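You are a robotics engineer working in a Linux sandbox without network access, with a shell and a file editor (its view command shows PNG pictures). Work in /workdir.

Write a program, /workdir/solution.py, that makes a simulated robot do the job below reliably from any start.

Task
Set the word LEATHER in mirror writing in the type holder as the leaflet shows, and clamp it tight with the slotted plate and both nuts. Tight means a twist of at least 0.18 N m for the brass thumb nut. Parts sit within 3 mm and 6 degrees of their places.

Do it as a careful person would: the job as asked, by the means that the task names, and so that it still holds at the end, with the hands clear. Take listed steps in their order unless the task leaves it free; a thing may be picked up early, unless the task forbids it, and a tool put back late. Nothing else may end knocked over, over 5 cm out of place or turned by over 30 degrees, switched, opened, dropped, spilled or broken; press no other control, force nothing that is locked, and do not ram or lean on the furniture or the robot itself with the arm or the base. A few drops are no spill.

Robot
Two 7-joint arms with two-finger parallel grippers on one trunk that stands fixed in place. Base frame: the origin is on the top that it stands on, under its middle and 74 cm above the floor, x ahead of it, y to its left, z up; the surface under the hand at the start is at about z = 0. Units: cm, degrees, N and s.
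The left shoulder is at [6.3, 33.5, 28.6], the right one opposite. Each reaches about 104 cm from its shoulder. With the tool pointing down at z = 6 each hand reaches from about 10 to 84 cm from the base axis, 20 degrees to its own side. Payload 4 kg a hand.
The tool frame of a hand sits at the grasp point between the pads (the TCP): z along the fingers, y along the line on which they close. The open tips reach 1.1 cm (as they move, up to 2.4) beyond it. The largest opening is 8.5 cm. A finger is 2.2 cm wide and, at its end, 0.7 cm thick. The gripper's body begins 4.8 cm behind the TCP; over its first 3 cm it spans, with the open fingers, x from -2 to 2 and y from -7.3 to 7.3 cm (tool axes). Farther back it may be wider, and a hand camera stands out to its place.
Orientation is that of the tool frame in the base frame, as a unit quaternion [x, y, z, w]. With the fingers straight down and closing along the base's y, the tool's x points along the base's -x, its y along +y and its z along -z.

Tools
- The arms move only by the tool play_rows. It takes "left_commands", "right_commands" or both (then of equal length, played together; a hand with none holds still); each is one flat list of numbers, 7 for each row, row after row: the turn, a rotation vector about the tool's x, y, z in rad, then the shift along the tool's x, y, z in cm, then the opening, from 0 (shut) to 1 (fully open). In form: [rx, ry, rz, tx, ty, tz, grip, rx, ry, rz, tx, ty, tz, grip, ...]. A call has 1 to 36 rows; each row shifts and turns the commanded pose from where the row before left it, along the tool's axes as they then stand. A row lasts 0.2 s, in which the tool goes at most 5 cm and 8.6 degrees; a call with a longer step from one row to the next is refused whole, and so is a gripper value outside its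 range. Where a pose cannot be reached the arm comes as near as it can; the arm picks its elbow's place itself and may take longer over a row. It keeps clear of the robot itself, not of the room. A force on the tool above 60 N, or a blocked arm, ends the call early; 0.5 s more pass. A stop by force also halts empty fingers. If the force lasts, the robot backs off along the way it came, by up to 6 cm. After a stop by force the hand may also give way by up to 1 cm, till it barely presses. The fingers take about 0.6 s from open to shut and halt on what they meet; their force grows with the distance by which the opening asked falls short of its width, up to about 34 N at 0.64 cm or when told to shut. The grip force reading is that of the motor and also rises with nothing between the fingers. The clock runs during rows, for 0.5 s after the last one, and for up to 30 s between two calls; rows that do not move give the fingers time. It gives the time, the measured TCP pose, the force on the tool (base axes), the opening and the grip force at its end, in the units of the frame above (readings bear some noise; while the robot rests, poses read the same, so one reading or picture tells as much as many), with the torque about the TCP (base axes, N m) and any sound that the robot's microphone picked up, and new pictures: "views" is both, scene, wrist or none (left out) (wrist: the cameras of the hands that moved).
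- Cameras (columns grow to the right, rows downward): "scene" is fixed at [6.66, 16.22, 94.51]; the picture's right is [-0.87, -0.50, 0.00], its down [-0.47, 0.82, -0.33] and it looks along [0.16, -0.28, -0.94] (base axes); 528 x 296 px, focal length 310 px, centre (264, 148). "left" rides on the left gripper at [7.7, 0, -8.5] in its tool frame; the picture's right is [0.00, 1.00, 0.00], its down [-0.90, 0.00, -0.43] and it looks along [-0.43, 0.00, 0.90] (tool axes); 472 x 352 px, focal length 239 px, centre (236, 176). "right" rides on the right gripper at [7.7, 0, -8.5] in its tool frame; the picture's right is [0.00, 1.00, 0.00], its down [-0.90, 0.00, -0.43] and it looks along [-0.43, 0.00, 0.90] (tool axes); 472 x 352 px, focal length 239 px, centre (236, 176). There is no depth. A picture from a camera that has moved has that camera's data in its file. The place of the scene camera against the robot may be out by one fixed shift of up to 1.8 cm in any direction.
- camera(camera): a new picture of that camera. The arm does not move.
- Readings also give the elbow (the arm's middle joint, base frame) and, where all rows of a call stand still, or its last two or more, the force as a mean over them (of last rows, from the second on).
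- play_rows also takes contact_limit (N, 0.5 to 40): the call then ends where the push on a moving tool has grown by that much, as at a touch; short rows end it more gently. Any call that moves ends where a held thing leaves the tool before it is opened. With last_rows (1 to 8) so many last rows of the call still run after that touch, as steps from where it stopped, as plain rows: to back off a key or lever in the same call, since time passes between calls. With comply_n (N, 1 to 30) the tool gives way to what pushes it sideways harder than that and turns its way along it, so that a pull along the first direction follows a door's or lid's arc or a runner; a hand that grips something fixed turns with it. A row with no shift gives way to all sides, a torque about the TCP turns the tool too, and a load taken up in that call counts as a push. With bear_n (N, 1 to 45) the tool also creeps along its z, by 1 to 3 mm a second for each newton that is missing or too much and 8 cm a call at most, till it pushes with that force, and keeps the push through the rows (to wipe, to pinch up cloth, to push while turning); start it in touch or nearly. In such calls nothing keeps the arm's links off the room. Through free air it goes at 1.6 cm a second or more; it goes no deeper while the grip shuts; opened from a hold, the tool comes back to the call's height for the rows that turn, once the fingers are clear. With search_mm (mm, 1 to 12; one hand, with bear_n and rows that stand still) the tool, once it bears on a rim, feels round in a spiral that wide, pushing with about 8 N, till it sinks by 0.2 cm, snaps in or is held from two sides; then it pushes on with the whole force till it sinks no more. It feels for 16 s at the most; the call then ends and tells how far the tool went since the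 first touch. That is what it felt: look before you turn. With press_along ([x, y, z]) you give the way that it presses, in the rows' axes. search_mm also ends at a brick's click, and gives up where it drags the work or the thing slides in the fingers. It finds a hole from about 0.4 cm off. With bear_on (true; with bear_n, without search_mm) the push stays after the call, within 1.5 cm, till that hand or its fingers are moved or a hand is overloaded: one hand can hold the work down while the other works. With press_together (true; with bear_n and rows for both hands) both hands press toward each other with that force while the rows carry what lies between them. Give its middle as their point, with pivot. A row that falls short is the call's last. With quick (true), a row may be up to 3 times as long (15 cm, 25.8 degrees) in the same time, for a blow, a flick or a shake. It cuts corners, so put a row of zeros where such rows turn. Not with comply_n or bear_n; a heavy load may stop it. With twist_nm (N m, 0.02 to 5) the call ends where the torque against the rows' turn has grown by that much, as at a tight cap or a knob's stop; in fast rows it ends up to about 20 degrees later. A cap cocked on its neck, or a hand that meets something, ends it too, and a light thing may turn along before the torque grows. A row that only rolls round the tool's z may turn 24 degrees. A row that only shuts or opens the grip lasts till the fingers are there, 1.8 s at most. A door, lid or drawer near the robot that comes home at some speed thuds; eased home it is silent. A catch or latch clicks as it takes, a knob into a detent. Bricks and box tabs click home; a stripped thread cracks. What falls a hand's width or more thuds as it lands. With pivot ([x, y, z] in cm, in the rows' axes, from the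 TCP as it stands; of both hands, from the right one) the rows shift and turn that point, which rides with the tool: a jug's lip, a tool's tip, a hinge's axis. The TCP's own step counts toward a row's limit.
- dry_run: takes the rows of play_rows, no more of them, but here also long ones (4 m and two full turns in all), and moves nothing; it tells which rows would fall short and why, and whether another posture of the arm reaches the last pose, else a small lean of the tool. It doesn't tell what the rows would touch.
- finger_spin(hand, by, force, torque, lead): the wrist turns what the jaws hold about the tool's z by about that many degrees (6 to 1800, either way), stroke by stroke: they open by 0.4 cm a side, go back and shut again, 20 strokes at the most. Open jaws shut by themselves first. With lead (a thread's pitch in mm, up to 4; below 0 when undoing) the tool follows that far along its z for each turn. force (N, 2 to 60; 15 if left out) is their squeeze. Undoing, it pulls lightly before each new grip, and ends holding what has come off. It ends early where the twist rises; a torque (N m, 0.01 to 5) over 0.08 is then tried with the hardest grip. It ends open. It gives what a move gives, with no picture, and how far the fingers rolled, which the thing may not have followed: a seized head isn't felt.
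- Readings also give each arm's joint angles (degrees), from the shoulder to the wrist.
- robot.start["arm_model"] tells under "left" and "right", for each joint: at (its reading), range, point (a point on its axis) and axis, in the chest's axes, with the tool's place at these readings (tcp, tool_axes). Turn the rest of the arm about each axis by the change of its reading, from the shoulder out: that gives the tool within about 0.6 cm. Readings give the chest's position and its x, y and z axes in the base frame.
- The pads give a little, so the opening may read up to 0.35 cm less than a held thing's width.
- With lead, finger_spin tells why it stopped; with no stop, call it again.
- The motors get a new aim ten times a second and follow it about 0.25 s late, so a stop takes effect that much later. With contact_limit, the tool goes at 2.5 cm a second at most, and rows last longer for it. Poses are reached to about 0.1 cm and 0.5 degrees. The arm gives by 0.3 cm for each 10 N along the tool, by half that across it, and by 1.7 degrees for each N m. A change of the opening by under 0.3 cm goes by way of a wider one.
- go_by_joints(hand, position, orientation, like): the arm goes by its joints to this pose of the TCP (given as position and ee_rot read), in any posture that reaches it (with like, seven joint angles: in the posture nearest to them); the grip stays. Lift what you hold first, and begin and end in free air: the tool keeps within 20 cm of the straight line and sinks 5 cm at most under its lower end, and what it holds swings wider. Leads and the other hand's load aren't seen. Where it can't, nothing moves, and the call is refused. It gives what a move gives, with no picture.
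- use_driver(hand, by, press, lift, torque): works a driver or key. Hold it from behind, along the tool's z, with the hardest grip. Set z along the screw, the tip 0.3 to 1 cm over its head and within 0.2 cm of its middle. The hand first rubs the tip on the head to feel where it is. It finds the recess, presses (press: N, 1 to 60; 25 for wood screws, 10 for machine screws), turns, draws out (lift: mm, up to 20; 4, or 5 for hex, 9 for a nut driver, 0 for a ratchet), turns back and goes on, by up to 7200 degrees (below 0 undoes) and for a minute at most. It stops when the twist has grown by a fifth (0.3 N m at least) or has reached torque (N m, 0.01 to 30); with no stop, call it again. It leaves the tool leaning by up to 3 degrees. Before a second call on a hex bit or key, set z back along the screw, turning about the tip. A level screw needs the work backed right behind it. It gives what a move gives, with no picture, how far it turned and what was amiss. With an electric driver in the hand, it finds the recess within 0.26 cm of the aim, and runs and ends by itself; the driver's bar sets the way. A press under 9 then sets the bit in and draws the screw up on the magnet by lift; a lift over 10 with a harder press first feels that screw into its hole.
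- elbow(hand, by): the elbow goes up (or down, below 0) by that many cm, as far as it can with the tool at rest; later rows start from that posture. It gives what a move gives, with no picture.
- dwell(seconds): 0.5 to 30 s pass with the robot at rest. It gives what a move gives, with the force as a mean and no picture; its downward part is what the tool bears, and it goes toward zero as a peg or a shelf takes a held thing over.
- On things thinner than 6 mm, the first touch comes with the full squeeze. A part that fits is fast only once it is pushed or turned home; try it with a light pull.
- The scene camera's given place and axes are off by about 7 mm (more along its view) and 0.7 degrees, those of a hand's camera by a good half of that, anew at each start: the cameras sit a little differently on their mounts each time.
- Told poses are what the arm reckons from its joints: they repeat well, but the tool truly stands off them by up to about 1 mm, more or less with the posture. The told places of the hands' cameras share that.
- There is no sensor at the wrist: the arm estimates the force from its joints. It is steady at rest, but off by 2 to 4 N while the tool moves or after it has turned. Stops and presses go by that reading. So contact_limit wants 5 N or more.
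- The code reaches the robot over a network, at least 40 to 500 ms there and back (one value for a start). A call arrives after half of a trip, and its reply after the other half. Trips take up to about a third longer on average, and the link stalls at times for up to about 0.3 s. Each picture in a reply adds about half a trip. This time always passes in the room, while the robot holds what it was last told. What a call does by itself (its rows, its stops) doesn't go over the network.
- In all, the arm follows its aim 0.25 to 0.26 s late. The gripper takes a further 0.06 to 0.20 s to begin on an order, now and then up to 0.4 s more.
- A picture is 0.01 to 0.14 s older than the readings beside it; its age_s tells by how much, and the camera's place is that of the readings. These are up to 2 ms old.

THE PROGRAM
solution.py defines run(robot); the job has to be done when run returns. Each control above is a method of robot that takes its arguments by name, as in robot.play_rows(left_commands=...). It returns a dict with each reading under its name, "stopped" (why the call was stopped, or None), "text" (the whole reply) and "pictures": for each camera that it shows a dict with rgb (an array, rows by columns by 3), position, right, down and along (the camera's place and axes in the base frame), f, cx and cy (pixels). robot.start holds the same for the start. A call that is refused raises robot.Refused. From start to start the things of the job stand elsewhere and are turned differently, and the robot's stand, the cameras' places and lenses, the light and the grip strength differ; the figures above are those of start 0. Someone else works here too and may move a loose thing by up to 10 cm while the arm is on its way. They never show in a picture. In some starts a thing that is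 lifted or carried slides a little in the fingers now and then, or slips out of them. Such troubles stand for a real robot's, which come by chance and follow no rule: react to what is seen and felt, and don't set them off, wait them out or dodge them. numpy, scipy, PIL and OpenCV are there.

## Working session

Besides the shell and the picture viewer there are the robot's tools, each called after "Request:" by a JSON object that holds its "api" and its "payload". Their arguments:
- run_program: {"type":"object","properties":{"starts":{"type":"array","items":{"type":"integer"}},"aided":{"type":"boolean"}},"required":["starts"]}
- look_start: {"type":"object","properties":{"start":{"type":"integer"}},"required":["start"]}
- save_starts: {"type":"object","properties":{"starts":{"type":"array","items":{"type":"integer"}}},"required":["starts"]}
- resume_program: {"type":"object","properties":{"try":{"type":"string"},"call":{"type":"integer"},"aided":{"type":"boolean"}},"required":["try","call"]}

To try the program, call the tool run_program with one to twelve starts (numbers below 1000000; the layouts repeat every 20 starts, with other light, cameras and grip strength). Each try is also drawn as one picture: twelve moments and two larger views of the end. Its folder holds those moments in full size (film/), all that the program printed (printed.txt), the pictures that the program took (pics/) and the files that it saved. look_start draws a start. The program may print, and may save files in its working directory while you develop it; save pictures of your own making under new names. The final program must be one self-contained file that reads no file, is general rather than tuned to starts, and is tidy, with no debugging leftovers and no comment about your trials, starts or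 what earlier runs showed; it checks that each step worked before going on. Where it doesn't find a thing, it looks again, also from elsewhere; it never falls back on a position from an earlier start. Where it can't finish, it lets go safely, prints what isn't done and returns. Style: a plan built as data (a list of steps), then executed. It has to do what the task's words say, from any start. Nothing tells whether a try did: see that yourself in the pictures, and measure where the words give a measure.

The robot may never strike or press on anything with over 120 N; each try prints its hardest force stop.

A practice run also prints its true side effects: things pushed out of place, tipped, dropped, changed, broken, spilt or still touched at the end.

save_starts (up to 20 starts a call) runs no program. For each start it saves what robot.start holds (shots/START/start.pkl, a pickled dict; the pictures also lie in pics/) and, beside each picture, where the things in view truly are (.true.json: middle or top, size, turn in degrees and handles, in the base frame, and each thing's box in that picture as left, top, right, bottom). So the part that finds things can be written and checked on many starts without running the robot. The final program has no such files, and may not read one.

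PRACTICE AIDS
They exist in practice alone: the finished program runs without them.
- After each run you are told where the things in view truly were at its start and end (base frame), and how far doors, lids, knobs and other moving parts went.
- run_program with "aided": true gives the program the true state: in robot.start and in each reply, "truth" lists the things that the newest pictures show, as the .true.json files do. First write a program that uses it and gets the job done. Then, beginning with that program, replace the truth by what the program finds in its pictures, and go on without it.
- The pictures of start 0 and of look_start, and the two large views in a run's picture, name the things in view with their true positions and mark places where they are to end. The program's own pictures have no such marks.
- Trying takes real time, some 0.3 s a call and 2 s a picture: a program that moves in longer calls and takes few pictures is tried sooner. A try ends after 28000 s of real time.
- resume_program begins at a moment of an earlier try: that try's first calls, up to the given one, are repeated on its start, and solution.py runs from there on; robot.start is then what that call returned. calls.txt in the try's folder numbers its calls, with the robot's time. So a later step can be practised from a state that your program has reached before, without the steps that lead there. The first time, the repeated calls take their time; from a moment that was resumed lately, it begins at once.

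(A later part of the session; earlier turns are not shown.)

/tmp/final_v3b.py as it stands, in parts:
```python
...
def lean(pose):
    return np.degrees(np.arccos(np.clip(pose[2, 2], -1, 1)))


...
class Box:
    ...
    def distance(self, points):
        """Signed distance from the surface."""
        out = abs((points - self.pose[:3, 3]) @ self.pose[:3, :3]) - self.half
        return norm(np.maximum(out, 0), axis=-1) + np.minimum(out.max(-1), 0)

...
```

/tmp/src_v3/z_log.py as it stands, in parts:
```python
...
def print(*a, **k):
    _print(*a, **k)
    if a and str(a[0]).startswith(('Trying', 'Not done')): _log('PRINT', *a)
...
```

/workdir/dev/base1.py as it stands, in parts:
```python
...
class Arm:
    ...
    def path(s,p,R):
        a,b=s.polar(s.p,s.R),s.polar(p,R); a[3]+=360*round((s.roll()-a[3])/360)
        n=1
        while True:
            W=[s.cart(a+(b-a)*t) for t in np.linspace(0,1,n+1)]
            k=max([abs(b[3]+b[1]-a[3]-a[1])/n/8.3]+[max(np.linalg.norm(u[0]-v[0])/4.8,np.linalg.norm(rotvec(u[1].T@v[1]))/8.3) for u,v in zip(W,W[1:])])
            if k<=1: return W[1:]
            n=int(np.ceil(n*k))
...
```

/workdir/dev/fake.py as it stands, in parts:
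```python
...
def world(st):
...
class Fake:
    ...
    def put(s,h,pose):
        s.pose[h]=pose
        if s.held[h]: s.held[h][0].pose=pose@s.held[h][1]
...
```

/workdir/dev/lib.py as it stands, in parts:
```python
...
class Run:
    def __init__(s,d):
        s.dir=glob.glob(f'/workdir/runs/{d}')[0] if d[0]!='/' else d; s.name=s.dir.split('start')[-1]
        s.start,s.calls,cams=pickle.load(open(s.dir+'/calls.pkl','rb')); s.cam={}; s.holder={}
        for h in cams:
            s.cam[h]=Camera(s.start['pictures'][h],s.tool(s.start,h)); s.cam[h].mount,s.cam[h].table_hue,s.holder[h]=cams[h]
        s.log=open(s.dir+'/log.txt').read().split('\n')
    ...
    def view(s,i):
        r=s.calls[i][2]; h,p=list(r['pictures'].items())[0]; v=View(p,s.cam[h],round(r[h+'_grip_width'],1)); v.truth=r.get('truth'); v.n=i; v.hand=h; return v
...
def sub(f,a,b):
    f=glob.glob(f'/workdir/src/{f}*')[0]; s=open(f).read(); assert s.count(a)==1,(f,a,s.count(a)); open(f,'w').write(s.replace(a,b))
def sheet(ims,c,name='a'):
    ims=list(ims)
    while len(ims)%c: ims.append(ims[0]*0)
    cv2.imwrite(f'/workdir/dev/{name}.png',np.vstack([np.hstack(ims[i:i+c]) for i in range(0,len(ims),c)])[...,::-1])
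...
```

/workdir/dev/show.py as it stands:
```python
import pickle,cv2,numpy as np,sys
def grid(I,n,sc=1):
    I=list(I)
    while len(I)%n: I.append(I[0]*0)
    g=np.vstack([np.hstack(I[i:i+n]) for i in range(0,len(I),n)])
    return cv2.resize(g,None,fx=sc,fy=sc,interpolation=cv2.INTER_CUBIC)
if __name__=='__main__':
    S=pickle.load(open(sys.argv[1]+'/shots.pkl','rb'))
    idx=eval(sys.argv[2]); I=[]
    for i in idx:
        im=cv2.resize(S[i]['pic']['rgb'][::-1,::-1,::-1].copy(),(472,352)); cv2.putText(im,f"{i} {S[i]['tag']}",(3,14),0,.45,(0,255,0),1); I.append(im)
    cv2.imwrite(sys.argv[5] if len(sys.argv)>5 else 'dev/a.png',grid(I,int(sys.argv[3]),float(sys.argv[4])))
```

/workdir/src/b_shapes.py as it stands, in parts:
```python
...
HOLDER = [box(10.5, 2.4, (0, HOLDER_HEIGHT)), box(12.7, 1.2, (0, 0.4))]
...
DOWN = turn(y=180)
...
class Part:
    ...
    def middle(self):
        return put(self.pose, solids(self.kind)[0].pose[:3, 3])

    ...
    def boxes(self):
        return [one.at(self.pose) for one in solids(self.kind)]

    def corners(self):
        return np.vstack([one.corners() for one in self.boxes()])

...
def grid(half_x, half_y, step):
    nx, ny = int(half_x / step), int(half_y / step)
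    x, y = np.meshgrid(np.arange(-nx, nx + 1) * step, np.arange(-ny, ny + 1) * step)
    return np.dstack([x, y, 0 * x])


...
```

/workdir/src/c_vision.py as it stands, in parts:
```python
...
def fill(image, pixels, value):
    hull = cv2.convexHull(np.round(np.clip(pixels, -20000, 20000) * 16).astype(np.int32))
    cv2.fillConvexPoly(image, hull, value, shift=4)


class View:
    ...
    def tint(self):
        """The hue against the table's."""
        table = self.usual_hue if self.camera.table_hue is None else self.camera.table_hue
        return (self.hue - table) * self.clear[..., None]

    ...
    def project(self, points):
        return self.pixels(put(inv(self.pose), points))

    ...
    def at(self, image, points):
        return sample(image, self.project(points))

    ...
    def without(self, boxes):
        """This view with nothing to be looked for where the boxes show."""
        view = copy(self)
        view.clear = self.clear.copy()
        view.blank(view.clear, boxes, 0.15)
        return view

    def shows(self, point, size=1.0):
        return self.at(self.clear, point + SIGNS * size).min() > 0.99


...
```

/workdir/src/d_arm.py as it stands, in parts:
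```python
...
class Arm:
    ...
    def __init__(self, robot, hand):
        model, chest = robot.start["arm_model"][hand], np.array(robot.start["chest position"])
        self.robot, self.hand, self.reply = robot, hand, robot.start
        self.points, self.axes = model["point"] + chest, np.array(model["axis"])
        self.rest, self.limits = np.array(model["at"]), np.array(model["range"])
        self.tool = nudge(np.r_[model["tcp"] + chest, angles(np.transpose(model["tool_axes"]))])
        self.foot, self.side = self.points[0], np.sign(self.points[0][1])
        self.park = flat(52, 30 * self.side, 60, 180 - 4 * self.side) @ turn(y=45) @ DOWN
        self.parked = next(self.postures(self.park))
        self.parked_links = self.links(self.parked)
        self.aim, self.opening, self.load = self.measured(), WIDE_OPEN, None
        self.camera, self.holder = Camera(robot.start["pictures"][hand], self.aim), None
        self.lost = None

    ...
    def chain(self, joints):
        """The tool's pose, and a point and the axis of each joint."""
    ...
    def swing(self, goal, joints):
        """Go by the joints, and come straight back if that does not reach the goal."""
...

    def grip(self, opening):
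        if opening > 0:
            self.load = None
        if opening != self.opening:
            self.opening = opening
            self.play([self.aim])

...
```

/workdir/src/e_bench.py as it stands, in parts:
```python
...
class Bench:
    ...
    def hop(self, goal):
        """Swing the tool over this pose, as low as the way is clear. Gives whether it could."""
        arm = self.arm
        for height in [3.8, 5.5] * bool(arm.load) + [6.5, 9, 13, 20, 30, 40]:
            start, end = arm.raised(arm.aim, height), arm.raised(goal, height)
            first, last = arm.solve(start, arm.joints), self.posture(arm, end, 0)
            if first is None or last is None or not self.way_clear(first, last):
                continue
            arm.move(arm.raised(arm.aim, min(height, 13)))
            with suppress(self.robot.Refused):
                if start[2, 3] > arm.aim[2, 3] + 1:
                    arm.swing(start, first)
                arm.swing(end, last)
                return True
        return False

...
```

```bash
cd /workdir/dev; sed -n 120,165p ../runs/025_start257/log.txt | cut -c1-260; cat > /tmp/q.py <<'E'
from lib import *
r=Run('025_start257')
for i in range(243,259):
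    n,k,rep=r.calls[i]
    print(i,n,{a:np.round(b,1).tolist() if isinstance(b,list) else b for a,b in k.items() if 'commands' not in a})
    if isinstance(rep,str): print('   ',rep)
    else: print('   ',rep['right_joint angles'],rep['right_position'],rep['time'],[l[:200] for l in rep['text'].split('\n') if not l.startswith(('left_','right_','time','chest'))])
E
cp /tmp/q.py t31.py; python t31.py
```

```text
215     truth h typ[38.0, -23.3, 1.4]-17.0/0
218    truth h typ[38.1, -23.3, 1.4]-17.0/0
219 load V218 H<-0.37 -0.03 3.57 y0.0v> at <38.43 -23.36 0.04 y-17.2 t0.4> moved 0.08
220 > insert  Seat(H -1.31) <-1.31 0.00 1.60 y180.0>
220  route  [38.8, -23.5, 5.6] [20.3, 6.5, 5.2] -> [[33.1, -19.5, 0.0], [25.2, -3.5, 0.0]] (0.1s)
222  TROUBLE insert the H slipped out of the fingers (0.2s)
222 PRINT Trying to set the H type: the H slipped out of the fingers
229 stock [plate<17.34 22.26 1.10 y9.2 t0.2> V<28.74 0.09 0.36 y-89.8> M<34.22 6.72 0.47 y-89.9> nut<9.07 -14.20 0.03 y-0.0> R<33.28 -10.12 0.00 y-127.0> nut<30.21 -14.81 0.09 y-0.0> E<28.24 29.03 -0.07 y119.7> ?<31.90 2.87 0.70 y0.0> ?<28.06 10.35 0.70 y0.0> 
234     truth brass[30.2, -14.8, 0.6]17.0/0
239  fit_fallen [V230 V232 V234 V236 V238] [35.9, -18.4, 1.0] [H E R plate nut nut]  -> R<34.98 -19.25 0.75 y90.0 t86.8> (0.8s)
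239 examine  ?<36.03 -19.52 0.00 y0.0> -> R<34.98 -19.25 0.75 y90.0 t86.8> (1.7s)
239 plan_move  R<34.98 -19.25 0.75 y90.0 t86.8> Seat(H -1.31) -> [right Grasp(<-2.30 0.00 3.27 y180.0 t55.0v> w1.8 o3.4 c2.02) <36.10 -23.53 0.00 y-54.9> False] (0.8s)
239 > pick  R<34.98 -19.25 0.75 y90.0 t86.8> Grasp(<-2.30 0.00 3.27 y180.0 t55.0v> w1.8 o3.4 c2.02)
243     truth h typ[35.7, -18.3, 0.8]-133.0/90
247 > set_down  <36.10 -23.53 0.00 y-54.9>
247  route  [37.3, -17.1, 5.2] [34.8, -21.6, 3.3] -> [] (0.1s)
248  REFUSED go_by_joints [34.8, -21.6, 12.3] [0.4, 0.8, -0.2, 0.4] [65.9, 40.6, 0.0, 125.2, 52.1, 63.1, 13.7] it found no way there; nothing moved
250  go_by_joints {'hand': 'right'} [34.9, -17.9, 13.2] [-1.5, -0.6, 0.1] 1.84 [the right upper arm leant on something, up to 57 N hardest press of base, trunk or arm so far: 45 N stops so far: 1 stopped (right hand): the arm was blocked (upper arm on somethin
252  TROUBLE set_down the right arm was held up on its way (0.3s)
252 PRINT Trying to set the H type: the right arm was held up on its way
252 > set_down  <36.12 -19.53 0.00 y-34.8>
252  route  [37.3, -17.0, 16.3] [34.2, -18.2, 3.3] -> [] (0.1s)
252  go_by_joints {'hand': 'right'} [35.4, -17.8, 10.0] [-0.7, -1.9, -2.1] 1.84 [the right upper arm leant on something, up to 33 N hardest press of base, trunk or arm so far: 45 N stops so far: 2 stopped (right hand): the arm was blocked (upper arm on somethi
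254  TROUBLE set_down the right arm was held up on its way (0.2s)
254 PRINT Trying to set the H type: the right arm was held up on its way
254 > set_down  <34.10 -23.52 0.00 y-54.8>
254  route  [37.3, -17.0, 16.2] [32.8, -21.6, 3.3] -> [] (0.1s)
254  REFUSED go_by_joints [32.8, -21.6, 8.8] [0.4, 0.8, -0.2, 0.4] [69.0, 46.2, 0.0, 126.6, 52.3, 59.2, 7.0] it found no way there; nothing moved
255  REFUSED go_by_joints [32.8, -21.6, 9.8] [0.4, 0.8, -0.2, 0.4] [69.0, 44.5, 0.0, 126.7, 51.6, 60.2, 8.5] it found no way there; nothing moved
256  go_by_joints {'hand': 'right'} [33.1, -19.6, 10.4] [-1.1, -0.7, -0.9] 0.00 [the right upper arm leant on something, up to 22 N hardest press of base, trunk or arm so far: 45 N stops so far: 2 stopped (right hand): the held thing left the tool; the command
257  TROUBLE set_down the R slipped out of the fingers (0.4s)
257 PRINT Trying to set the H type: the R slipped out of the fingers
264 stock [plate<17.34 22.26 1.10 y9.2 t0.2> V<28.74 0.09 0.36 y-89.8> M<34.22 6.72 0.47 y-89.9> nut<9.07 -14.20 0.03 y-0.0> R<33.28 -10.12 0.00 y-127.0> nut<30.21 -14.81 0.09 y-0.0> E<28.24 29.03 -0.07 y119.7> ?<31.90 2.87 0.70 y0.0> ?<28.06 10.35 0.70 y0.0> 
274  settled  [V269 V271 V273] L<35.61 -19.33 0.01 y-13.6> -> None (0.1s)
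274  settled  [V273 V269 V271] L<34.77 -19.79 -0.05 y-11.8> -> None (0.1s)
274  fit_fallen [V265 V267 V269 V271 V273] [34.8, -19.6, 0.8] [H E R plate nut nut]  -> E<33.61 -19.32 0.63 y0.2 t87.1> (0.8s)
274 examine  ?<34.76 -19.62 0.00 y0.0> -> E<33.61 -19.32 0.63 y0.2 t87.1> (1.9s)
274 plan_move  E<33.61 -19.32 0.63 y0.2 t87.1> Seat(H -1.31) -> [right Grasp(<-1.97 0.00 1.40 y90.0 t90.0> w2.8 o4.4 c0.73) <45.70 -23.98 0.65 y165.3 t90.0> False] (3.1s)
274 > pick  E<33.61 -19.32 0.63 y0.2 t87.1> Grasp(<-1.97 0.00 1.40 y90.0 t90.0> w2.8 o4.4 c0.73)
277     truth h typ[34.8, -19.6, 0.8]160.0/90
281 > set_down  <45.70 -23.98 0.65 y165.3 t90.0>
281  route  [34.9, -19.7, 4.7] [44.3, -23.6, 2.6] -> [] (0.1s)
282  TROUBLE set_down the E slipped out of the fingers (0.2s)
282 PRINT Trying to set the H type: the E slipped out of the fingers
289 stock [plate<17.34 22.26 1.10 y9.2 t0.2> V<28.74 0.09 0.36 y-89.8> M<34.22 6.72 0.47 y-89.9> nut<9.07 -14.20 0.03 y-0.0> R<33.28 -10.12 0.00 y-127.0> nut<30.21 -14.81 0.09 y-0.0> E<28.24 29.03 -0.07 y119.7> ?<31.90 2.87 0.70 y0.0> ?<28.06 10.35 0.70 y0.0> 
299  settled  [V298 V294 V296] L<36.36 -18.20 0.11 y-23.4> -> None (0.1s)
243 play_rows {'views': 'wrist'}
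    [4.4, 59.6, -47.6, 91.5, 36.2, 81.9, 161.3] [37.31, -17.14, 5.74] 460.6 ["right joints allow a turn about the tool's z of: [360.0, -40.0]"]
244 play_rows {'contact_limit': 8}
    [5.2, 62.0, -46.1, 92.3, 38.1, 79.2, 160.0] [37.14, -17.17, 3.13] 463.1 ["right joints allow a turn about the tool's z of: [360.0, -40.0]"]
245 play_rows {}
    [5.2, 62.0, -46.2, 92.2, 38.0, 79.2, 160.1] [37.15, -17.17, 3.13] 464.2 ["right joints allow a turn about the tool's z of: [360.0, -40.0]"]
246 play_rows {'contact_limit': 15}
    [4.7, 60.0, -47.2, 92.0, 36.8, 81.1, 160.6] [37.16, -17.17, 5.13] 465.6 ["right joints allow a turn about the tool's z of: [360.0, -40.0]"]
247 play_rows {}
    [3.3, 53.4, -50.6, 90.0, 32.4, 88.6, 162.6] [37.16, -17.1, 12.21] 467.6 ["right joints allow a turn about the tool's z of: [360.0, -40.0]"]
248 go_by_joints {'hand': 'right', 'position': [34.8, -21.6, 12.3], 'orientation': [0.4, 0.8, -0.2, 0.4], 'like': [65.9, 40.6, 0.0, 125.2, 52.1, 63.1, 13.7]}
    it found no way there; nothing moved
249 play_rows {}
    [2.6, 49.9, -52.4, 88.0, 30.1, 93.1, 163.8] [37.12, -17.13, 16.18] 469.2 ["right joints allow a turn about the tool's z of: [360.0, -40.0]"]
250 go_by_joints {'hand': 'right', 'position': [34.8, -21.6, 16.3], 'orientation': [0.4, 0.8, -0.2, 0.4], 'like': [65.9, 34.3, 0.0, 124.4, 49.6, 67.5, 19.7]}
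    [-12.5, 34.6, -53.1, 113.6, 26.3, 56.2, 145.9] [34.9, -17.91, 13.17] 472.8 ['the right upper arm leant on something, up to 57 N', 'hardest press of base, trunk or arm so far: 45 N', 'stops so far: 1', 'stopped (right hand): the arm was blocked (upper arm on something outside); the commanded pose is now the measured one']
251 go_by_joints {'hand': 'right', 'position': [37.3, -17.1, 16.3], 'orientation': [-0.4, 0.9, -0.1, -0.3], 'like': [2.6, 49.9, -52.4, 88.0, 30.1, 93.1, 163.8]}
    [2.7, 49.7, -51.9, 87.7, 29.8, 93.1, 164.5] [37.31, -17.05, 16.3] 475.4 ['the right upper arm leant on something, up to 28 N', 'hardest press of base, trunk or arm so far: 45 N', 'stops so far: 1']
252 go_by_joints {'hand': 'right', 'position': [34.2, -18.2, 8.8], 'orientation': [0.3, 0.8, -0.1, 0.4], 'like': [75.6, 45.7, 0.0, 134.1, 69.5, 55.1, 0.2]}
    [-11.2, 40.7, -53.6, 114.0, 33.5, 54.8, 142.2] [35.42, -17.77, 9.95] 479.8 ['the right upper arm leant on something, up to 33 N', 'hardest press of base, trunk or arm so far: 45 N', 'stops so far: 2', 'stopped (right hand): the arm was blocked (upper arm on something outside); the commanded pose is now the measured one']
253 go_by_joints {'hand': 'right', 'position': [37.3, -17.0, 16.3], 'orientation': [-0.4, 0.9, -0.1, -0.3], 'like': [2.7, 49.7, -51.9, 87.7, 29.8, 93.1, 164.5]}
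    [2.4, 50.4, -53.2, 87.6, 30.6, 93.7, 163.6] [37.31, -17.03, 16.25] 482.5 ['the right upper arm leant on something, up to 28 N', 'hardest press of base, trunk or arm so far: 45 N', 'stops so far: 2']
254 go_by_joints {'hand': 'right', 'position': [32.8, -21.6, 8.8], 'orientation': [0.4, 0.8, -0.2, 0.4], 'like': [69.0, 46.2, 0.0, 126.6, 52.3, 59.2, 7.0]}
    it found no way there; nothing moved
255 go_by_joints {'hand': 'right', 'position': [32.8, -21.6, 9.8], 'orientation': [0.4, 0.8, -0.2, 0.4], 'like': [69.0, 44.5, 0.0, 126.7, 51.6, 60.2, 8.5]}
    it found no way there; nothing moved
256 go_by_joints {'hand': 'right', 'position': [32.8, -21.6, 12.3], 'orientation': [0.4, 0.8, -0.2, 0.4], 'like': [69.0, 40.3, 0.0, 126.6, 49.9, 62.9, 12.2]}
    [33.8, 19.9, -18.1, 141.8, 70.1, 30.1, 39.4] [33.11, -19.63, 10.36] 491.0 ['the right upper arm leant on something, up to 22 N', 'hardest press of base, trunk or arm so far: 45 N', 'stops so far: 2', 'stopped (right hand): the held thing left the tool; the commanded pose is now the measured one']
257 play_rows {}
    [33.8, 19.9, -18.1, 141.8, 70.1, 30.1, 39.4] [33.12, -19.63, 10.37] 492.2 ["right joints allow a turn about the tool's z of: [360.0, -140.0]", 'hardest press of base, trunk or arm so far: 45 N', 'stops so far: 2']
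258 play_rows {}
    [28.9, 13.0, -22.8, 138.7, 54.7, 34.0, 56.8] [33.11, -19.53, 13.95] 493.8 ["right joints allow a turn about the tool's z of: [360.0, -140.0]", 'hardest press of base, trunk or arm so far: 45 N', 'stops so far: 2']
```

```bash
cd /workdir/dev; cat > t31.py <<'E'
from lib import *
sub('d_','''    def grip(self, opening):
''','''    def sweep(self, goal, joints):
        """Swing with all joints turning evenly, which a tilted tool does only over short legs."""
        tilted = max(lean(self.aim @ DOWN), lean(goal @ DOWN)) > 5
        stops = int(abs(joints - self.joints).max() / 35) * tilted
        for between in np.linspace(self.joints, joints, stops + 2)[1:-1]:
            self.swing(self.chain(between)[0], between)
        self.swing(goal, joints)

    def grip(self, opening):
''')
sub('e_','''                    arm.swing(start, first)
                arm.swing(end, last)''','''                    arm.sweep(start, first)
                arm.sweep(end, last)''')
s=pickle.load(open('/workdir/shots/0/start.pkl','rb'))
print(s['arm_model']['left']['range'])
E
python t31.py; python - <<'E'
import numpy as np
np.set_printoptions(precision=1,suppress=True,linewidth=200)
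r=np.load('/tmp/swings.npy'); print(r.shape)
t=r[(r[:,10]>5)&(r[:,1]>1)]
print(len(t))
for lo,hi in((0,20),(20,35),(35,50),(50,70),(70,105),(105,400)):
    m=t[(t[:,6]>=lo)&(t[:,6]<hi)]
    if len(m): print(lo,hi,len(m),'refused',(m[:,7]<0).sum(),'max excess',m[:,11].max().round(1),'max sink',m[:,4].max().round(1),'time-span/20',(m[m[:,8]>0,8]-m[m[:,8]>0,6]/20).max().round(1))
E
```

```text
[[-175.0, 175.0], [-126.0, 126.0], [-175.0, 175.0], [2.0, 145.0], [-175.0, 175.0], [-117.0, 117.0], [-175.0, 175.0]]
(5161, 15)
502
0 20 18 refused 0 max excess 0.4 max sink 0.0 time-span/20 1.1
20 35 49 refused 0 max excess 1.6 max sink 0.4 time-span/20 2.5
35 50 72 refused 0 max excess 5.8 max sink 1.8 time-span/20 2.1
50 70 91 refused 0 max excess 23.3 max sink 2.0 time-span/20 4.2
70 105 39 refused 0 max excess 26.8 max sink 8.1 time-span/20 5.0
105 400 233 refused 42 max excess 104.8 max sink 9.5 time-span/20 4.9
```

```bash
cd /workdir/dev; grep -n "examine\|stock\|PRINT\|STEP\|calibrated" ../runs/025_start252/log.txt | cut -c1-330 | sed -n 1,120p
```

```text
1:  0 STEP raise both arms t 0.00
2:  2 STEP survey the table t 8.00
6: 20 calibrated left <30.06 4.43 0.00 y-90.0> [-0.4, -0.2, -0.1] [0.1, -0.3, -0.4]
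9: 20 stock [?<32.48 16.20 0.00 y0.0> ?<47.90 15.04 0.00 y0.0> ?<14.49 -3.52 0.00 y0.0> ?<28.97 -20.63 0.00 y0.0> plate<35.84 24.79 1.12 y168.4> ?<40.17 31.83 0.00 y0.0> ?<34.47 46.53 0.00 y0.0> ?<41.80 3.12 0.70 y0.0> L<22.63 18.79 -0.00 y-175.9> V<38.90 0.02 0.45 y-90.1> A<34.10 -0.20 -0.01 y-102.3> E<34.45 6.10 -0.02 y-56.4> 
10: 20 STEP set the L type t 68.40
11: 31  calibrated right <29.98 4.61 0.00 y-89.7> [0.3, -0.3, -0.1] [-0.4, -0.1, -0.2]
13: 35 examine  L<22.63 18.79 -0.00 y-175.9> -> L<22.61 18.99 0.00 y-176.3> (1.1s)
23: 45 PRINT Trying to set the L type: the L slipped out of the fingers
24: 52 stock [?<32.48 16.20 0.00 y0.0> ?<47.90 15.04 0.00 y0.0> ?<14.49 -3.52 0.00 y0.0> ?<28.97 -20.63 0.00 y0.0> plate<35.84 24.79 1.12 y168.4> ?<40.17 31.83 0.00 y0.0> ?<34.47 46.53 0.00 y0.0> ?<41.80 3.12 0.70 y0.0> V<38.90 0.02 0.45 y-90.1> A<34.10 -0.20 -0.01 y-102.3> E<34.45 6.10 -0.02 y-56.4> M<44.30 6.66 0.49 y-89.9> R<
26: 56 examine  L<23.63 13.62 -0.06 y61.6> -> L<23.61 13.63 0.00 y61.6> (0.3s)
40: 79 examine  L<30.00 0.09 1.60 y-89.8> -> L<30.04 0.14 1.55 y-89.7> (0.4s)
44: 79 STEP set the E type t 201.80
46: 83 examine  E<34.45 6.10 -0.02 y-56.4> -> E<34.38 6.29 0.00 y-56.4> (0.6s)
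55:105 examine  E<38.08 -15.35 0.00 y-56.4> -> E<38.08 -15.22 0.00 y-56.3> (0.4s)
67:131 examine  E<30.00 1.29 1.60 y-89.8> -> E<30.02 1.34 1.48 y-89.2> (0.5s)
71:131 STEP set the A type t 289.60
75:135 examine  A<34.10 -0.20 -0.01 y-102.3> -> A<34.04 -0.04 0.00 y-102.1> (0.6s)
84:154 examine  A<36.08 -15.36 0.00 y-102.1> -> A<36.08 -15.30 0.00 y-102.4> (0.4s)
96:180 examine  A<30.01 2.84 1.60 y-89.7> -> A<29.96 2.85 1.54 y-89.9> (0.5s)
100:180 STEP set the T type t 368.70
102:184 examine  ?<36.92 2.94 0.70 y0.0> -> None (1.0s)
105:194 examine  ?<41.80 3.12 0.70 y0.0> -> !<42.09 2.41 0.70 y0.0> (3.3s)
107:198 examine  T<47.99 15.17 -0.03 y-111.4> -> T<47.98 15.13 0.00 y-111.7> (0.5s)
115:223 examine  T<40.08 -15.34 0.00 y-131.7> -> T<40.07 -15.31 0.00 y-131.8> (0.4s)
127:249 examine  T<29.97 4.41 1.60 y-89.8> -> T<29.98 4.47 1.57 y-90.1> (0.2s)
131:249 STEP set the H type t 490.30
133:253 examine  H<32.67 16.49 -0.01 y-58.3> -> H<32.74 16.47 0.00 y-59.6> (0.5s)
141:274 examine  H<20.00 0.57 0.00 y-59.6> -> H<19.82 0.57 0.00 y120.9> (0.5s)
153:298 examine  H<30.00 5.91 1.60 y-89.8> -> H<29.96 5.96 1.53 y-89.0> (0.8s)
157:298 STEP set the E type t 578.80
161:310 examine  ?<36.91 6.35 0.70 y0.0> -> E<39.86 6.65 0.76 y174.0 t90.0> (3.0s)
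163:310 PRINT Trying to set the E type: there is no way to take hold of the E
165:314 examine  E<39.86 6.65 0.76 y174.0 t90.0> -> None (0.9s)
168:324 examine  ?<41.44 4.42 0.70 y0.0> -> !<41.63 3.15 0.70 y0.0> (3.2s)
169:328 examine  ?<41.11 11.10 0.70 y0.0> -> None (0.7s)
170:332 examine  ?<43.93 13.66 0.70 y0.0> -> None (0.4s)
172:344 examine  ?<37.74 10.65 0.70 y0.0> -> !<37.30 12.06 0.70 y0.0> (2.8s)
173:348 examine  ?<39.54 20.46 0.00 y0.0> -> None (0.4s)
174:352 examine  ?<41.43 10.99 0.70 y0.0> -> None (0.7s)
177:362 examine  ?<41.22 4.26 0.70 y0.0> -> !<42.36 2.23 0.70 y0.0> (3.4s)
178:372 examine  ?<43.51 10.11 0.70 y0.0> -> !<41.28 11.47 0.70 y0.0> (2.6s)
180:376 examine  ?<37.91 8.45 0.70 y0.0> -> None (0.6s)
181:380 examine  ?<37.88 3.72 0.70 y0.0> -> None (0.7s)
184:390 examine  ?<43.17 0.77 0.70 y0.0> -> !<42.24 1.99 0.70 y0.0> (2.2s)
185:394 examine  ?<45.75 -2.70 0.70 y0.0> -> None (0.3s)
188:404 examine  ?<42.13 -5.20 0.70 y0.0> -> E<44.65 -5.48 0.65 y180.0 t90.0> (1.2s)
190:404 PRINT Trying to set the E type: there is no way to take hold of the E
192:414 examine  E<44.65 -5.48 0.65 y180.0 t90.0> -> nut<42.73 -5.21 0.15 y180.0> (1.5s)
194:414 PRINT Trying to set the E type: there is no way to take hold of the nut
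195:418 examine  nut<42.73 -5.21 0.15 y180.0> -> None (0.3s)
197:428 examine  ?<42.47 0.45 0.70 y0.0> -> !<42.34 1.52 0.70 y0.0> (1.7s)
200:438 examine  ?<42.93 -4.24 0.70 y0.0> -> !<42.88 -4.88 0.70 y0.0> (1.7s)
202:448 examine  ?<42.92 0.31 0.70 y0.0> -> !<42.30 1.43 0.70 y0.0> (1.8s)
203:452 examine  ?<37.98 -4.51 0.70 y0.0> -> None (0.7s)
204:456 examine  ?<45.64 -1.60 0.70 y0.0> -> None (0.4s)
206:466 examine  ?<43.07 0.70 0.70 y0.0> -> !<41.89 2.28 0.70 y0.0> (1.8s)
208:471 examine  ?<40.17 31.83 0.00 y0.0> -> E<40.18 32.07 0.00 y150.1> (0.9s)
220:493 examine  E<30.04 7.19 1.60 y-90.0> -> E<30.07 7.13 1.58 y-90.3> (0.2s)
224:493 STEP set the R type t 894.50
226:497 examine  R<17.67 6.80 -0.15 y90.3> -> R<17.70 6.62 0.00 y89.9> (0.5s)
238:518 examine  R<30.07 8.71 1.60 y-90.0> -> R<30.05 8.76 1.51 y-91.1> (0.2s)
242:518 STEP proofread the word t 947.70
264:522 STEP lay on the slotted plate t 953.00
266:530 examine  plate<35.84 24.79 1.12 y168.4> -> plate<35.78 24.75 1.30 y-11.5> (3.9s)
278:552 examine  plate<30.05 4.43 2.23 y-90.0> -> plate<30.05 4.37 2.26 y-89.9> (0.1s)
282:552 STEP start the right nut t 1007.10
284:558 examine  nut<14.27 -3.66 0.07 y-0.0> -> nut<14.22 -3.78 0.00 y0.0> (0.2s)
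298:582 examine  nut<30.07 -4.20 3.37 y-60.0> -> nut<30.05 -4.11 3.18 y-60.0> (0.1s)
302:582 STEP start the left nut t 1103.70
304:586 examine  nut<28.83 -20.80 0.08 y-0.0> -> nut<28.90 -20.94 0.00 y-0.0> (0.1s)
319:610 examine  nut<30.06 13.02 3.37 y-44.9> -> nut<30.03 13.08 3.16 y-44.9> (0.5s)
323:610 STEP tighten the left nut t 1207.10
336:638 STEP tighten the right nut t 1403.70
352:673 STEP try the left nut again t 1605.20
356:679 STEP see that both nuts are down t 1624.40
363:688 STEP proofread the clamped word t 1637.20
388:696 STEP take the hands clear t 1649.10
```

```bash
cd /workdir/dev; cat > t31.py <<'E'
from lib import *
r=Run('025_start252')
idx=[i for i,(n,k,rep) in enumerate(r.calls) if isinstance(rep,dict) and rep.get('pictures')]
sel=[min(idx,key=lambda j:abs(j-i)) for i in (183,301,323,403)]
ims=[]
for i in sel:
    v=r.view(i); print(i,v.hand,v.camera.table_hue,v.usual_hue)
    ims+=[v.rgb.astype(np.uint8),np.uint8(np.dstack([v.brass*255]*3))]
sheet(ims,4)
E
python t31.py
```

```text
183 right [0.06 0.21] [0.06 0.2 ]
301 right [0.06 0.21] [0.06 0.2 ]
323 right [0.06 0.21] [0.06 0.2 ]
403 right [0.06 0.21] [0.06 0.2 ]
```

View /workdir/dev/a.png

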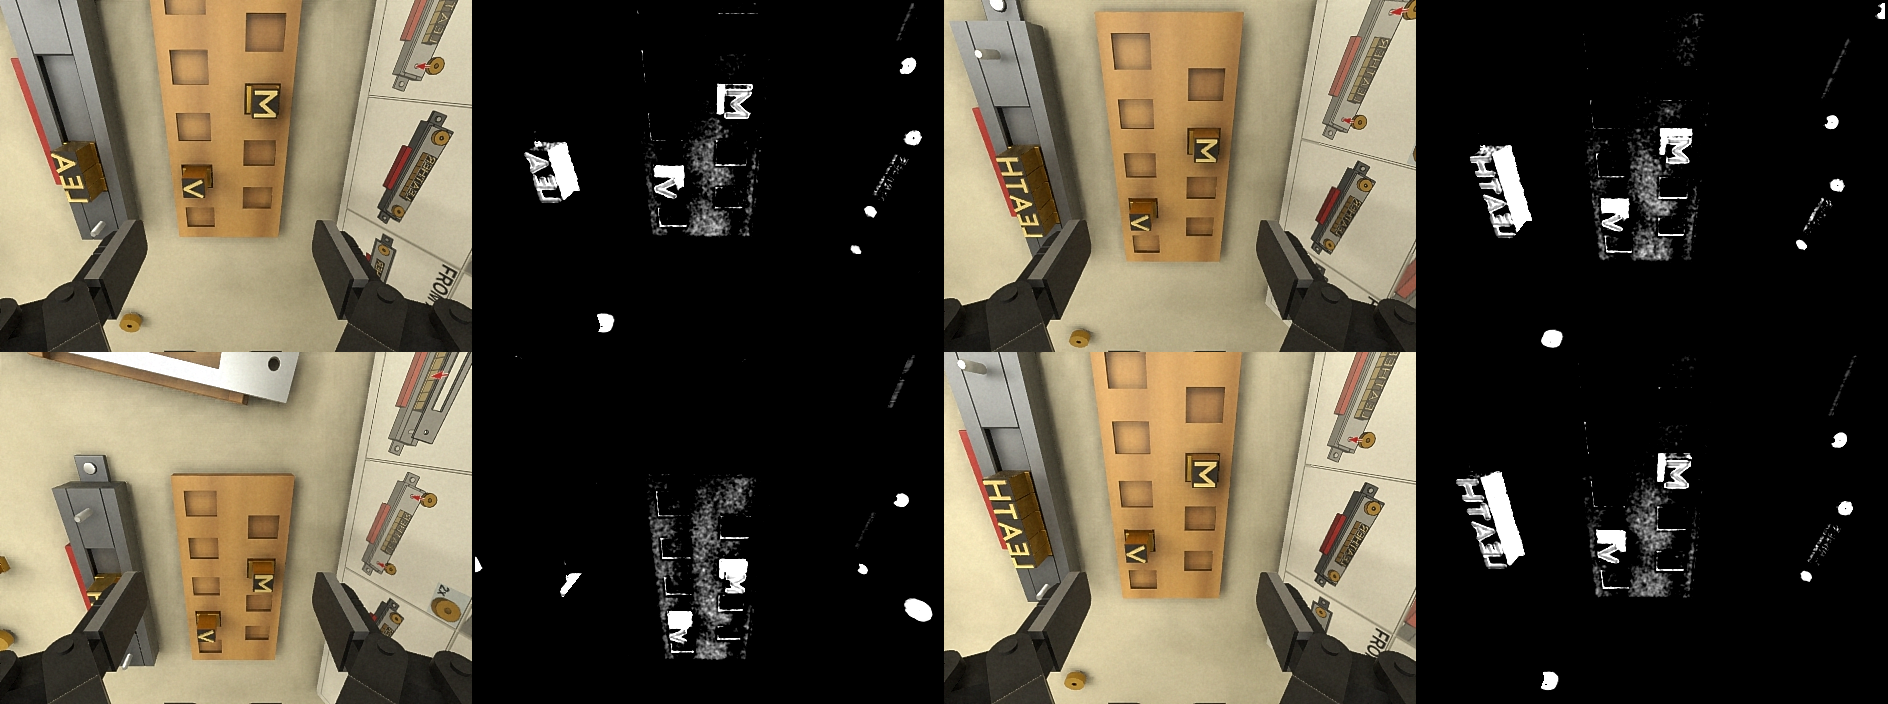

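```bash
cd /workdir/dev; ls -d ../runs/02[0-5]* | tr '\n' ' '; cat > t31.py <<'E'
from lib import *
import os
from fake import world
for d in sorted(glob.glob('/workdir/runs/02[345]_*')+glob.glob('/workdir/runs/01[56]_*')):
    if not os.path.exists(d+'/calls.pkl'): continue
    try: r=Run(d)
    except Exception as e: print(d,e); continue
    parts,H,B,L,R=world(int(r.name))
    onb=[p for p in parts if B.distance(np.r_[p.middle[:2],.5])<0]
    out={}
    for i,(n,k,rep) in enumerate(r.calls[:300]):
        if isinstance(rep,dict) and rep.get('pictures') and i%2:
            v=r.view(i)
            if v.camera.table_hue is None: continue
            red,yel=np.moveaxis(v.tint(),2,0); s=(yel-1.4*red).astype(np.float32)
            w=v.without([b for p in onb for b in p.boxes()]+[b.at(H) for b in HOLDER])
            P=put(B.pose,grid(10.5,4.5,.3).reshape(-1,3)+(0,0,.5)); ok=w.at(w.clear,P)>.99
            if ok.sum()>300: out.setdefault(v.hand,[[],[]])[0].append(np.percentile(v.at(s,P)[ok],[50,75,90]))
            for p in onb:
                if p.kind in 'MV' and v.shows(p.middle,1.5):
                    m=np.zeros_like(s); fill(m,v.project(p.boxes()[0].corners(-.1)),1)
                    x=s[(m>0)&(v.light>22)]
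                    out.setdefault(v.hand,[[],[]])[1].append(np.percentile(x,[25,50,75]))
    for h,(a,b) in out.items():
        if a and b: print(r.name,h[0],'wood med',np.median(a,0).round(3),'max',np.max(a,0).round(3),' brass med',np.median(b,0).round(2),'min',np.min(b,0).round(2),r.cam[h].table_hue)
E
python t31.py
```

```text
../runs/020_start163 ../runs/021_start163 ../runs/022_start180 ../runs/022_start181 ../runs/022_start183 ../runs/022_start184 ../runs/022_start185 ../runs/022_start186 ../runs/022_start187 ../runs/022_start190 ../runs/022_start194 ../runs/022_start195 ../runs/022_start196 ../runs/022_start199 ../runs/023_start187 ../runs/024_start187 ../runs/025_start242 ../runs/025_start243 ../runs/025_start244 ../runs/025_start246 ../runs/025_start247 ../runs/025_start248 ../runs/025_start252 ../runs/025_start253 ../runs/025_start257 ../runs/025_start258 ../runs/025_start259 ../runs/025_start267 122 l wood med [-0.02 -0.    0.01] max [-0.    0.02  0.03]  brass med [0.08 0.13 0.22] min [-0.06  0.04  0.06] [0.02 0.16]
122 r wood med [-0.03 -0.01  0.  ] max [-0.01  0.01  0.02]  brass med [0.02 0.17 0.52] min [-0.08  0.08  0.15] [0.05 0.11]
123 l wood med [0.01 0.04 0.05] max [0.04 0.06 0.07]  brass med [0.07 0.15 0.31] min [-0.06  0.05  0.08] [0.05 0.17]
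124 l wood med [0.01 0.03 0.05] max [0.04 0.05 0.06]  brass med [0.08 0.15 0.34] min [-0.05  0.08  0.1 ] [0.04 0.17]
126 l wood med [-0.02 -0.    0.01] max [-0.    0.02  0.03]  brass med [0.03 0.11 0.28] min [-0.07  0.02  0.05] [0.04 0.19]
126 r wood med [-0.02 -0.    0.01] max [0.   0.02 0.03]  brass med [-0.02  0.15  0.34] min [-0.05  0.09  0.16] [0.04 0.18]
127 l wood med [-0.03 -0.01  0.01] max [0.01 0.03 0.04]  brass med [0.07 0.15 0.32] min [-0.06  0.05  0.1 ] [0.04 0.18]
127 r wood med [-0.01  0.01  0.02] max [0.   0.02 0.03]  brass med [0.04 0.14 0.21] min [-0.08  0.05  0.14] [0.06 0.2 ]
128 l wood med [0.02 0.04 0.06] max [0.04 0.06 0.07]  brass med [0.08 0.15 0.41] min [-0.05  0.05  0.07] [0.04 0.17]
129 l wood med [-0.02 -0.01  0.  ] max [-0.01  0.    0.01]  brass med [0.07 0.14 0.28] min [-0.08  0.05  0.08] [0.01 0.15]
131 l wood med [0.   0.03 0.04] max [0.04 0.06 0.07]  brass med [0.06 0.15 0.43] min [-0.07  0.02  0.04] [0.03 0.15]
132 l wood med [-0.02  0.    0.02] max [-0.01  0.02  0.04]  brass med [0.06 0.13 0.24] min [-0.06  0.02  0.05] [0.06 0.17]
132 r wood med [-0.02  0.    0.02] max [0.01 0.03 0.04]  brass med [0.01 0.14 0.25] min [-0.08  0.02  0.08] [0.07 0.17]
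133 l wood med [0.03 0.05 0.06] max [0.04 0.06 0.07]  brass med [0.07 0.15 0.2 ] min [-0.06  0.08  0.11] [0.06 0.17]
133 r wood med [0.03 0.05 0.06] max [0.05 0.06 0.07]  brass med [0.1  0.16 0.43] min [-0.06  0.11  0.16] [0.06 0.19]
137 l wood med [-0.02  0.01  0.03] max [0.01 0.04 0.05]  brass med [0.06 0.15 0.38] min [-0.05  0.05  0.09] [0.08 0.19]
137 r wood med [-0.03 -0.01  0.01] max [0.01 0.03 0.04]  brass med [-0.01  0.14  0.18] min [-0.08  0.04  0.08] [0.07 0.16]
138 l wood med [-0.01  0.01  0.02] max [0.01 0.03 0.04]  brass med [0.1  0.17 0.34] min [-0.03  0.03  0.07] [0.1  0.22]
138 r wood med [-0.01  0.01  0.02] max [0.   0.02 0.03]  brass med [0.09 0.15 0.53] min [-0.06  0.14  0.23] [0.08 0.19]
140 l wood med [-0.01  0.02  0.03] max [0.03 0.05 0.06]  brass med [0.03 0.14 0.22] min [-0.07  0.04  0.06] [0.04 0.12]
140 r wood med [0.01 0.03 0.04] max [0.03 0.04 0.05]  brass med [0.04 0.13 0.24] min [-0.06  0.12  0.15] [0.03 0.1 ]
141 l wood med [-0.01  0.01  0.03] max [0.01 0.03 0.04]  brass med [0.07 0.15 0.31] min [-0.07  0.03  0.04] [0.07 0.19]
141 r wood med [-0.    0.02  0.03] max [0.01 0.03 0.04]  brass med [0.07 0.14 0.29] min [0.02 0.14 0.24] [0.09 0.2 ]
145 l wood med [-0.02 -0.    0.01] max [-0.01  0.01  0.04]  brass med [0.07 0.15 0.31] min [-0.08  0.03  0.08] [0.06 0.17]
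145 r wood med [-0.02 -0.01  0.01] max [-0.02  0.    0.01]  brass med [0.06 0.14 0.24] min [-0.06  0.12  0.18] [0.07 0.16]
147 l wood med [-0.01  0.01  0.03] max [0.03 0.04 0.06]  brass med [0.07 0.15 0.37] min [-0.06  0.01  0.05] [-0.02  0.16]
147 r wood med [-0.02  0.    0.02] max [0.03 0.04 0.06]  brass med [0.03 0.15 0.26] min [-0.07  0.07  0.15] [0.05 0.19]
148 l wood med [0.02 0.04 0.06] max [0.04 0.06 0.07]  brass med [0.08 0.16 0.43] min [-0.06  0.04  0.06] [0.09 0.2 ]
148 r wood med [0.02 0.04 0.06] max [0.03 0.05 0.06]  brass med [0.12 0.18 0.67] min [-0.05  0.14  0.29] [0.08 0.21]
150 l wood med [0.03 0.04 0.05] max [0.04 0.06 0.07]  brass med [0.05 0.14 0.19] min [-0.07  0.05  0.08] [0.06 0.18]
150 r wood med [0.03 0.05 0.06] max [0.04 0.05 0.07]  brass med [0.09 0.16 0.43] min [-0.06  0.07  0.17] [0.03 0.14]
154 l wood med [-0.02  0.    0.01] max [-0.    0.01  0.03]  brass med [0.08 0.15 0.26] min [-0.05  0.08  0.11] [0.03 0.2 ]
154 r wood med [-0.01  0.    0.01] max [-0.01  0.01  0.02]  brass med [0.09 0.16 0.46] min [-0.05  0.15  0.26] [0.07 0.19]
155 l wood med [0.01 0.03 0.05] max [0.03 0.05 0.07]  brass med [0.06 0.15 0.27] min [-0.07  0.03  0.06] [0.06 0.17]
155 r wood med [0.   0.03 0.04] max [0.02 0.04 0.05]  brass med [0.06 0.16 0.49] min [-0.06  0.13  0.16] [0.08 0.17]
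156 l wood med [-0.01  0.01  0.02] max [-0.    0.02  0.03]  brass med [0.09 0.15 0.3 ] min [-0.05  0.04  0.07] [0.08 0.17]
156 r wood med [-0.03 -0.01  0.01] max [-0.01  0.01  0.02]  brass med [0.07 0.15 0.41] min [-0.05  0.1   0.18] [0.05 0.19]
157 l wood med [0.01 0.03 0.04] max [0.03 0.04 0.05]  brass med [0.06 0.14 0.24] min [-0.07  0.05  0.09] [0.04 0.14]
157 r wood med [0.02 0.04 0.06] max [0.03 0.05 0.06]  brass med [0.07 0.22 0.47] min [0.06 0.15 0.26] [0.04 0.15]
158 l wood med [-0.01  0.01  0.03] max [0.04 0.05 0.06]  brass med [0.05 0.15 0.25] min [-0.07  0.04  0.07] [0.04 0.13]
159 l wood med [-0.01  0.01  0.03] max [0.01 0.03 0.05]  brass med [0.06 0.15 0.38] min [-0.06  0.02  0.04] [0.01 0.13]
159 r wood med [-0.01  0.01  0.02] max [0.01 0.03 0.04]  brass med [0.09 0.16 0.45] min [-0.05  0.11  0.16] [0.05 0.18]
187 l wood med [0.   0.03 0.04] max [0.03 0.04 0.05]  brass med [0.04 0.14 0.22] min [-0.06  0.03  0.06] [0.03 0.12]
242 l wood med [-0.01  0.02  0.03] max [0.02 0.04 0.06]  brass med [0.08 0.15 0.29] min [-0.07  0.05  0.07] [0.09 0.19]
242 r wood med [-0.02 -0.01  0.01] max [0.   0.02 0.04]  brass med [0.01 0.14 0.32] min [-0.01  0.13  0.16] [0.03 0.16]
243 l wood med [0.01 0.03 0.05] max [0.04 0.05 0.07]  brass med [0.05 0.15 0.24] min [-0.06  0.04  0.07] [0.09 0.18]
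244 l wood med [-0.01  0.01  0.03] max [0.03 0.05 0.06]  brass med [0.06 0.14 0.35] min [-0.08  0.04  0.09] [0.04 0.19]
246 l wood med [-0.01  0.01  0.02] max [0.01 0.03 0.04]  brass med [0.07 0.14 0.31] min [-0.07  0.03  0.05] [0.1  0.23]
246 r wood med [-0.01  0.02  0.04] max [0.01 0.04 0.05]  brass med [0.09 0.16 0.41] min [-0.05  0.12  0.17] [0.09 0.24]
247 l wood med [0.   0.02 0.04] max [0.03 0.05 0.06]  brass med [0.05 0.14 0.28] min [-0.07  0.06  0.08] [0.09 0.22]
247 r wood med [-0.01  0.01  0.03] max [0.04 0.05 0.06]  brass med [0.02 0.14 0.23] min [-0.06  0.1   0.17] [0.1  0.23]
248 l wood med [-0.01  0.03  0.04] max [0.02 0.04 0.06]  brass med [0.05 0.14 0.32] min [-0.05  0.03  0.05] [0.09 0.19]
248 r wood med [-0.01  0.01  0.03] max [0.01 0.03 0.04]  brass med [0.1  0.16 0.48] min [-0.07  0.14  0.27] [0.12 0.2 ]
252 l wood med [0.03 0.04 0.05] max [0.03 0.05 0.06]  brass med [0.1  0.15 0.23] min [-0.05  0.05  0.08] [0.05 0.2 ]
252 r wood med [0.02 0.05 0.06] max [0.04 0.06 0.07]  brass med [0.04 0.16 0.41] min [-0.08 -0.    0.13] [0.06 0.21]
253 l wood med [-0.01  0.01  0.02] max [0.01 0.03 0.04]  brass med [0.06 0.15 0.41] min [-0.07  0.02  0.06] [0.1  0.24]
253 r wood med [-0.01  0.01  0.03] max [-0.    0.02  0.04]  brass med [0.01 0.1  0.47] min [-0.06  0.05  0.11] [0.06 0.21]
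257 l wood med [-0.01  0.02  0.03] max [0.03 0.05 0.06]  brass med [0.04 0.14 0.35] min [-0.08  0.01  0.05] [0.08 0.15]
257 r wood med [0.   0.03 0.04] max [0.03 0.05 0.06]  brass med [0.09 0.17 0.48] min [-0.05  0.15  0.19] [0.05 0.12]
258 l wood med [-0.02  0.01  0.02] max [0.03 0.05 0.06]  brass med [0.06 0.16 0.33] min [-0.08  0.04  0.08] [0.05 0.19]
258 r wood med [0.01 0.03 0.04] max [0.02 0.05 0.06]  brass med [0.06 0.2  0.67] min [-0.03  0.16  0.59] [0.08 0.21]
259 l wood med [-0.02  0.01  0.02] max [-0.    0.02  0.03]  brass med [0.09 0.15 0.23] min [-0.08 -0.01  0.02] [0.08 0.19]
259 r wood med [-0.01  0.    0.02] max [-0.    0.02  0.03]  brass med [0.08 0.14 0.38] min [0.03 0.13 0.24] [0.06 0.16]
267 l wood med [-0.03 -0.01  0.  ] max [-0.01  0.01  0.03]  brass med [0.05 0.14 0.3 ] min [-0.06  0.06  0.1 ] [0.11 0.21]
267 r wood med [-0.01  0.01  0.02] max [-0.01  0.01  0.03]  brass med [0.11 0.16 0.44] min [-0.02  0.15  0.19] [0.09 0.19]
```

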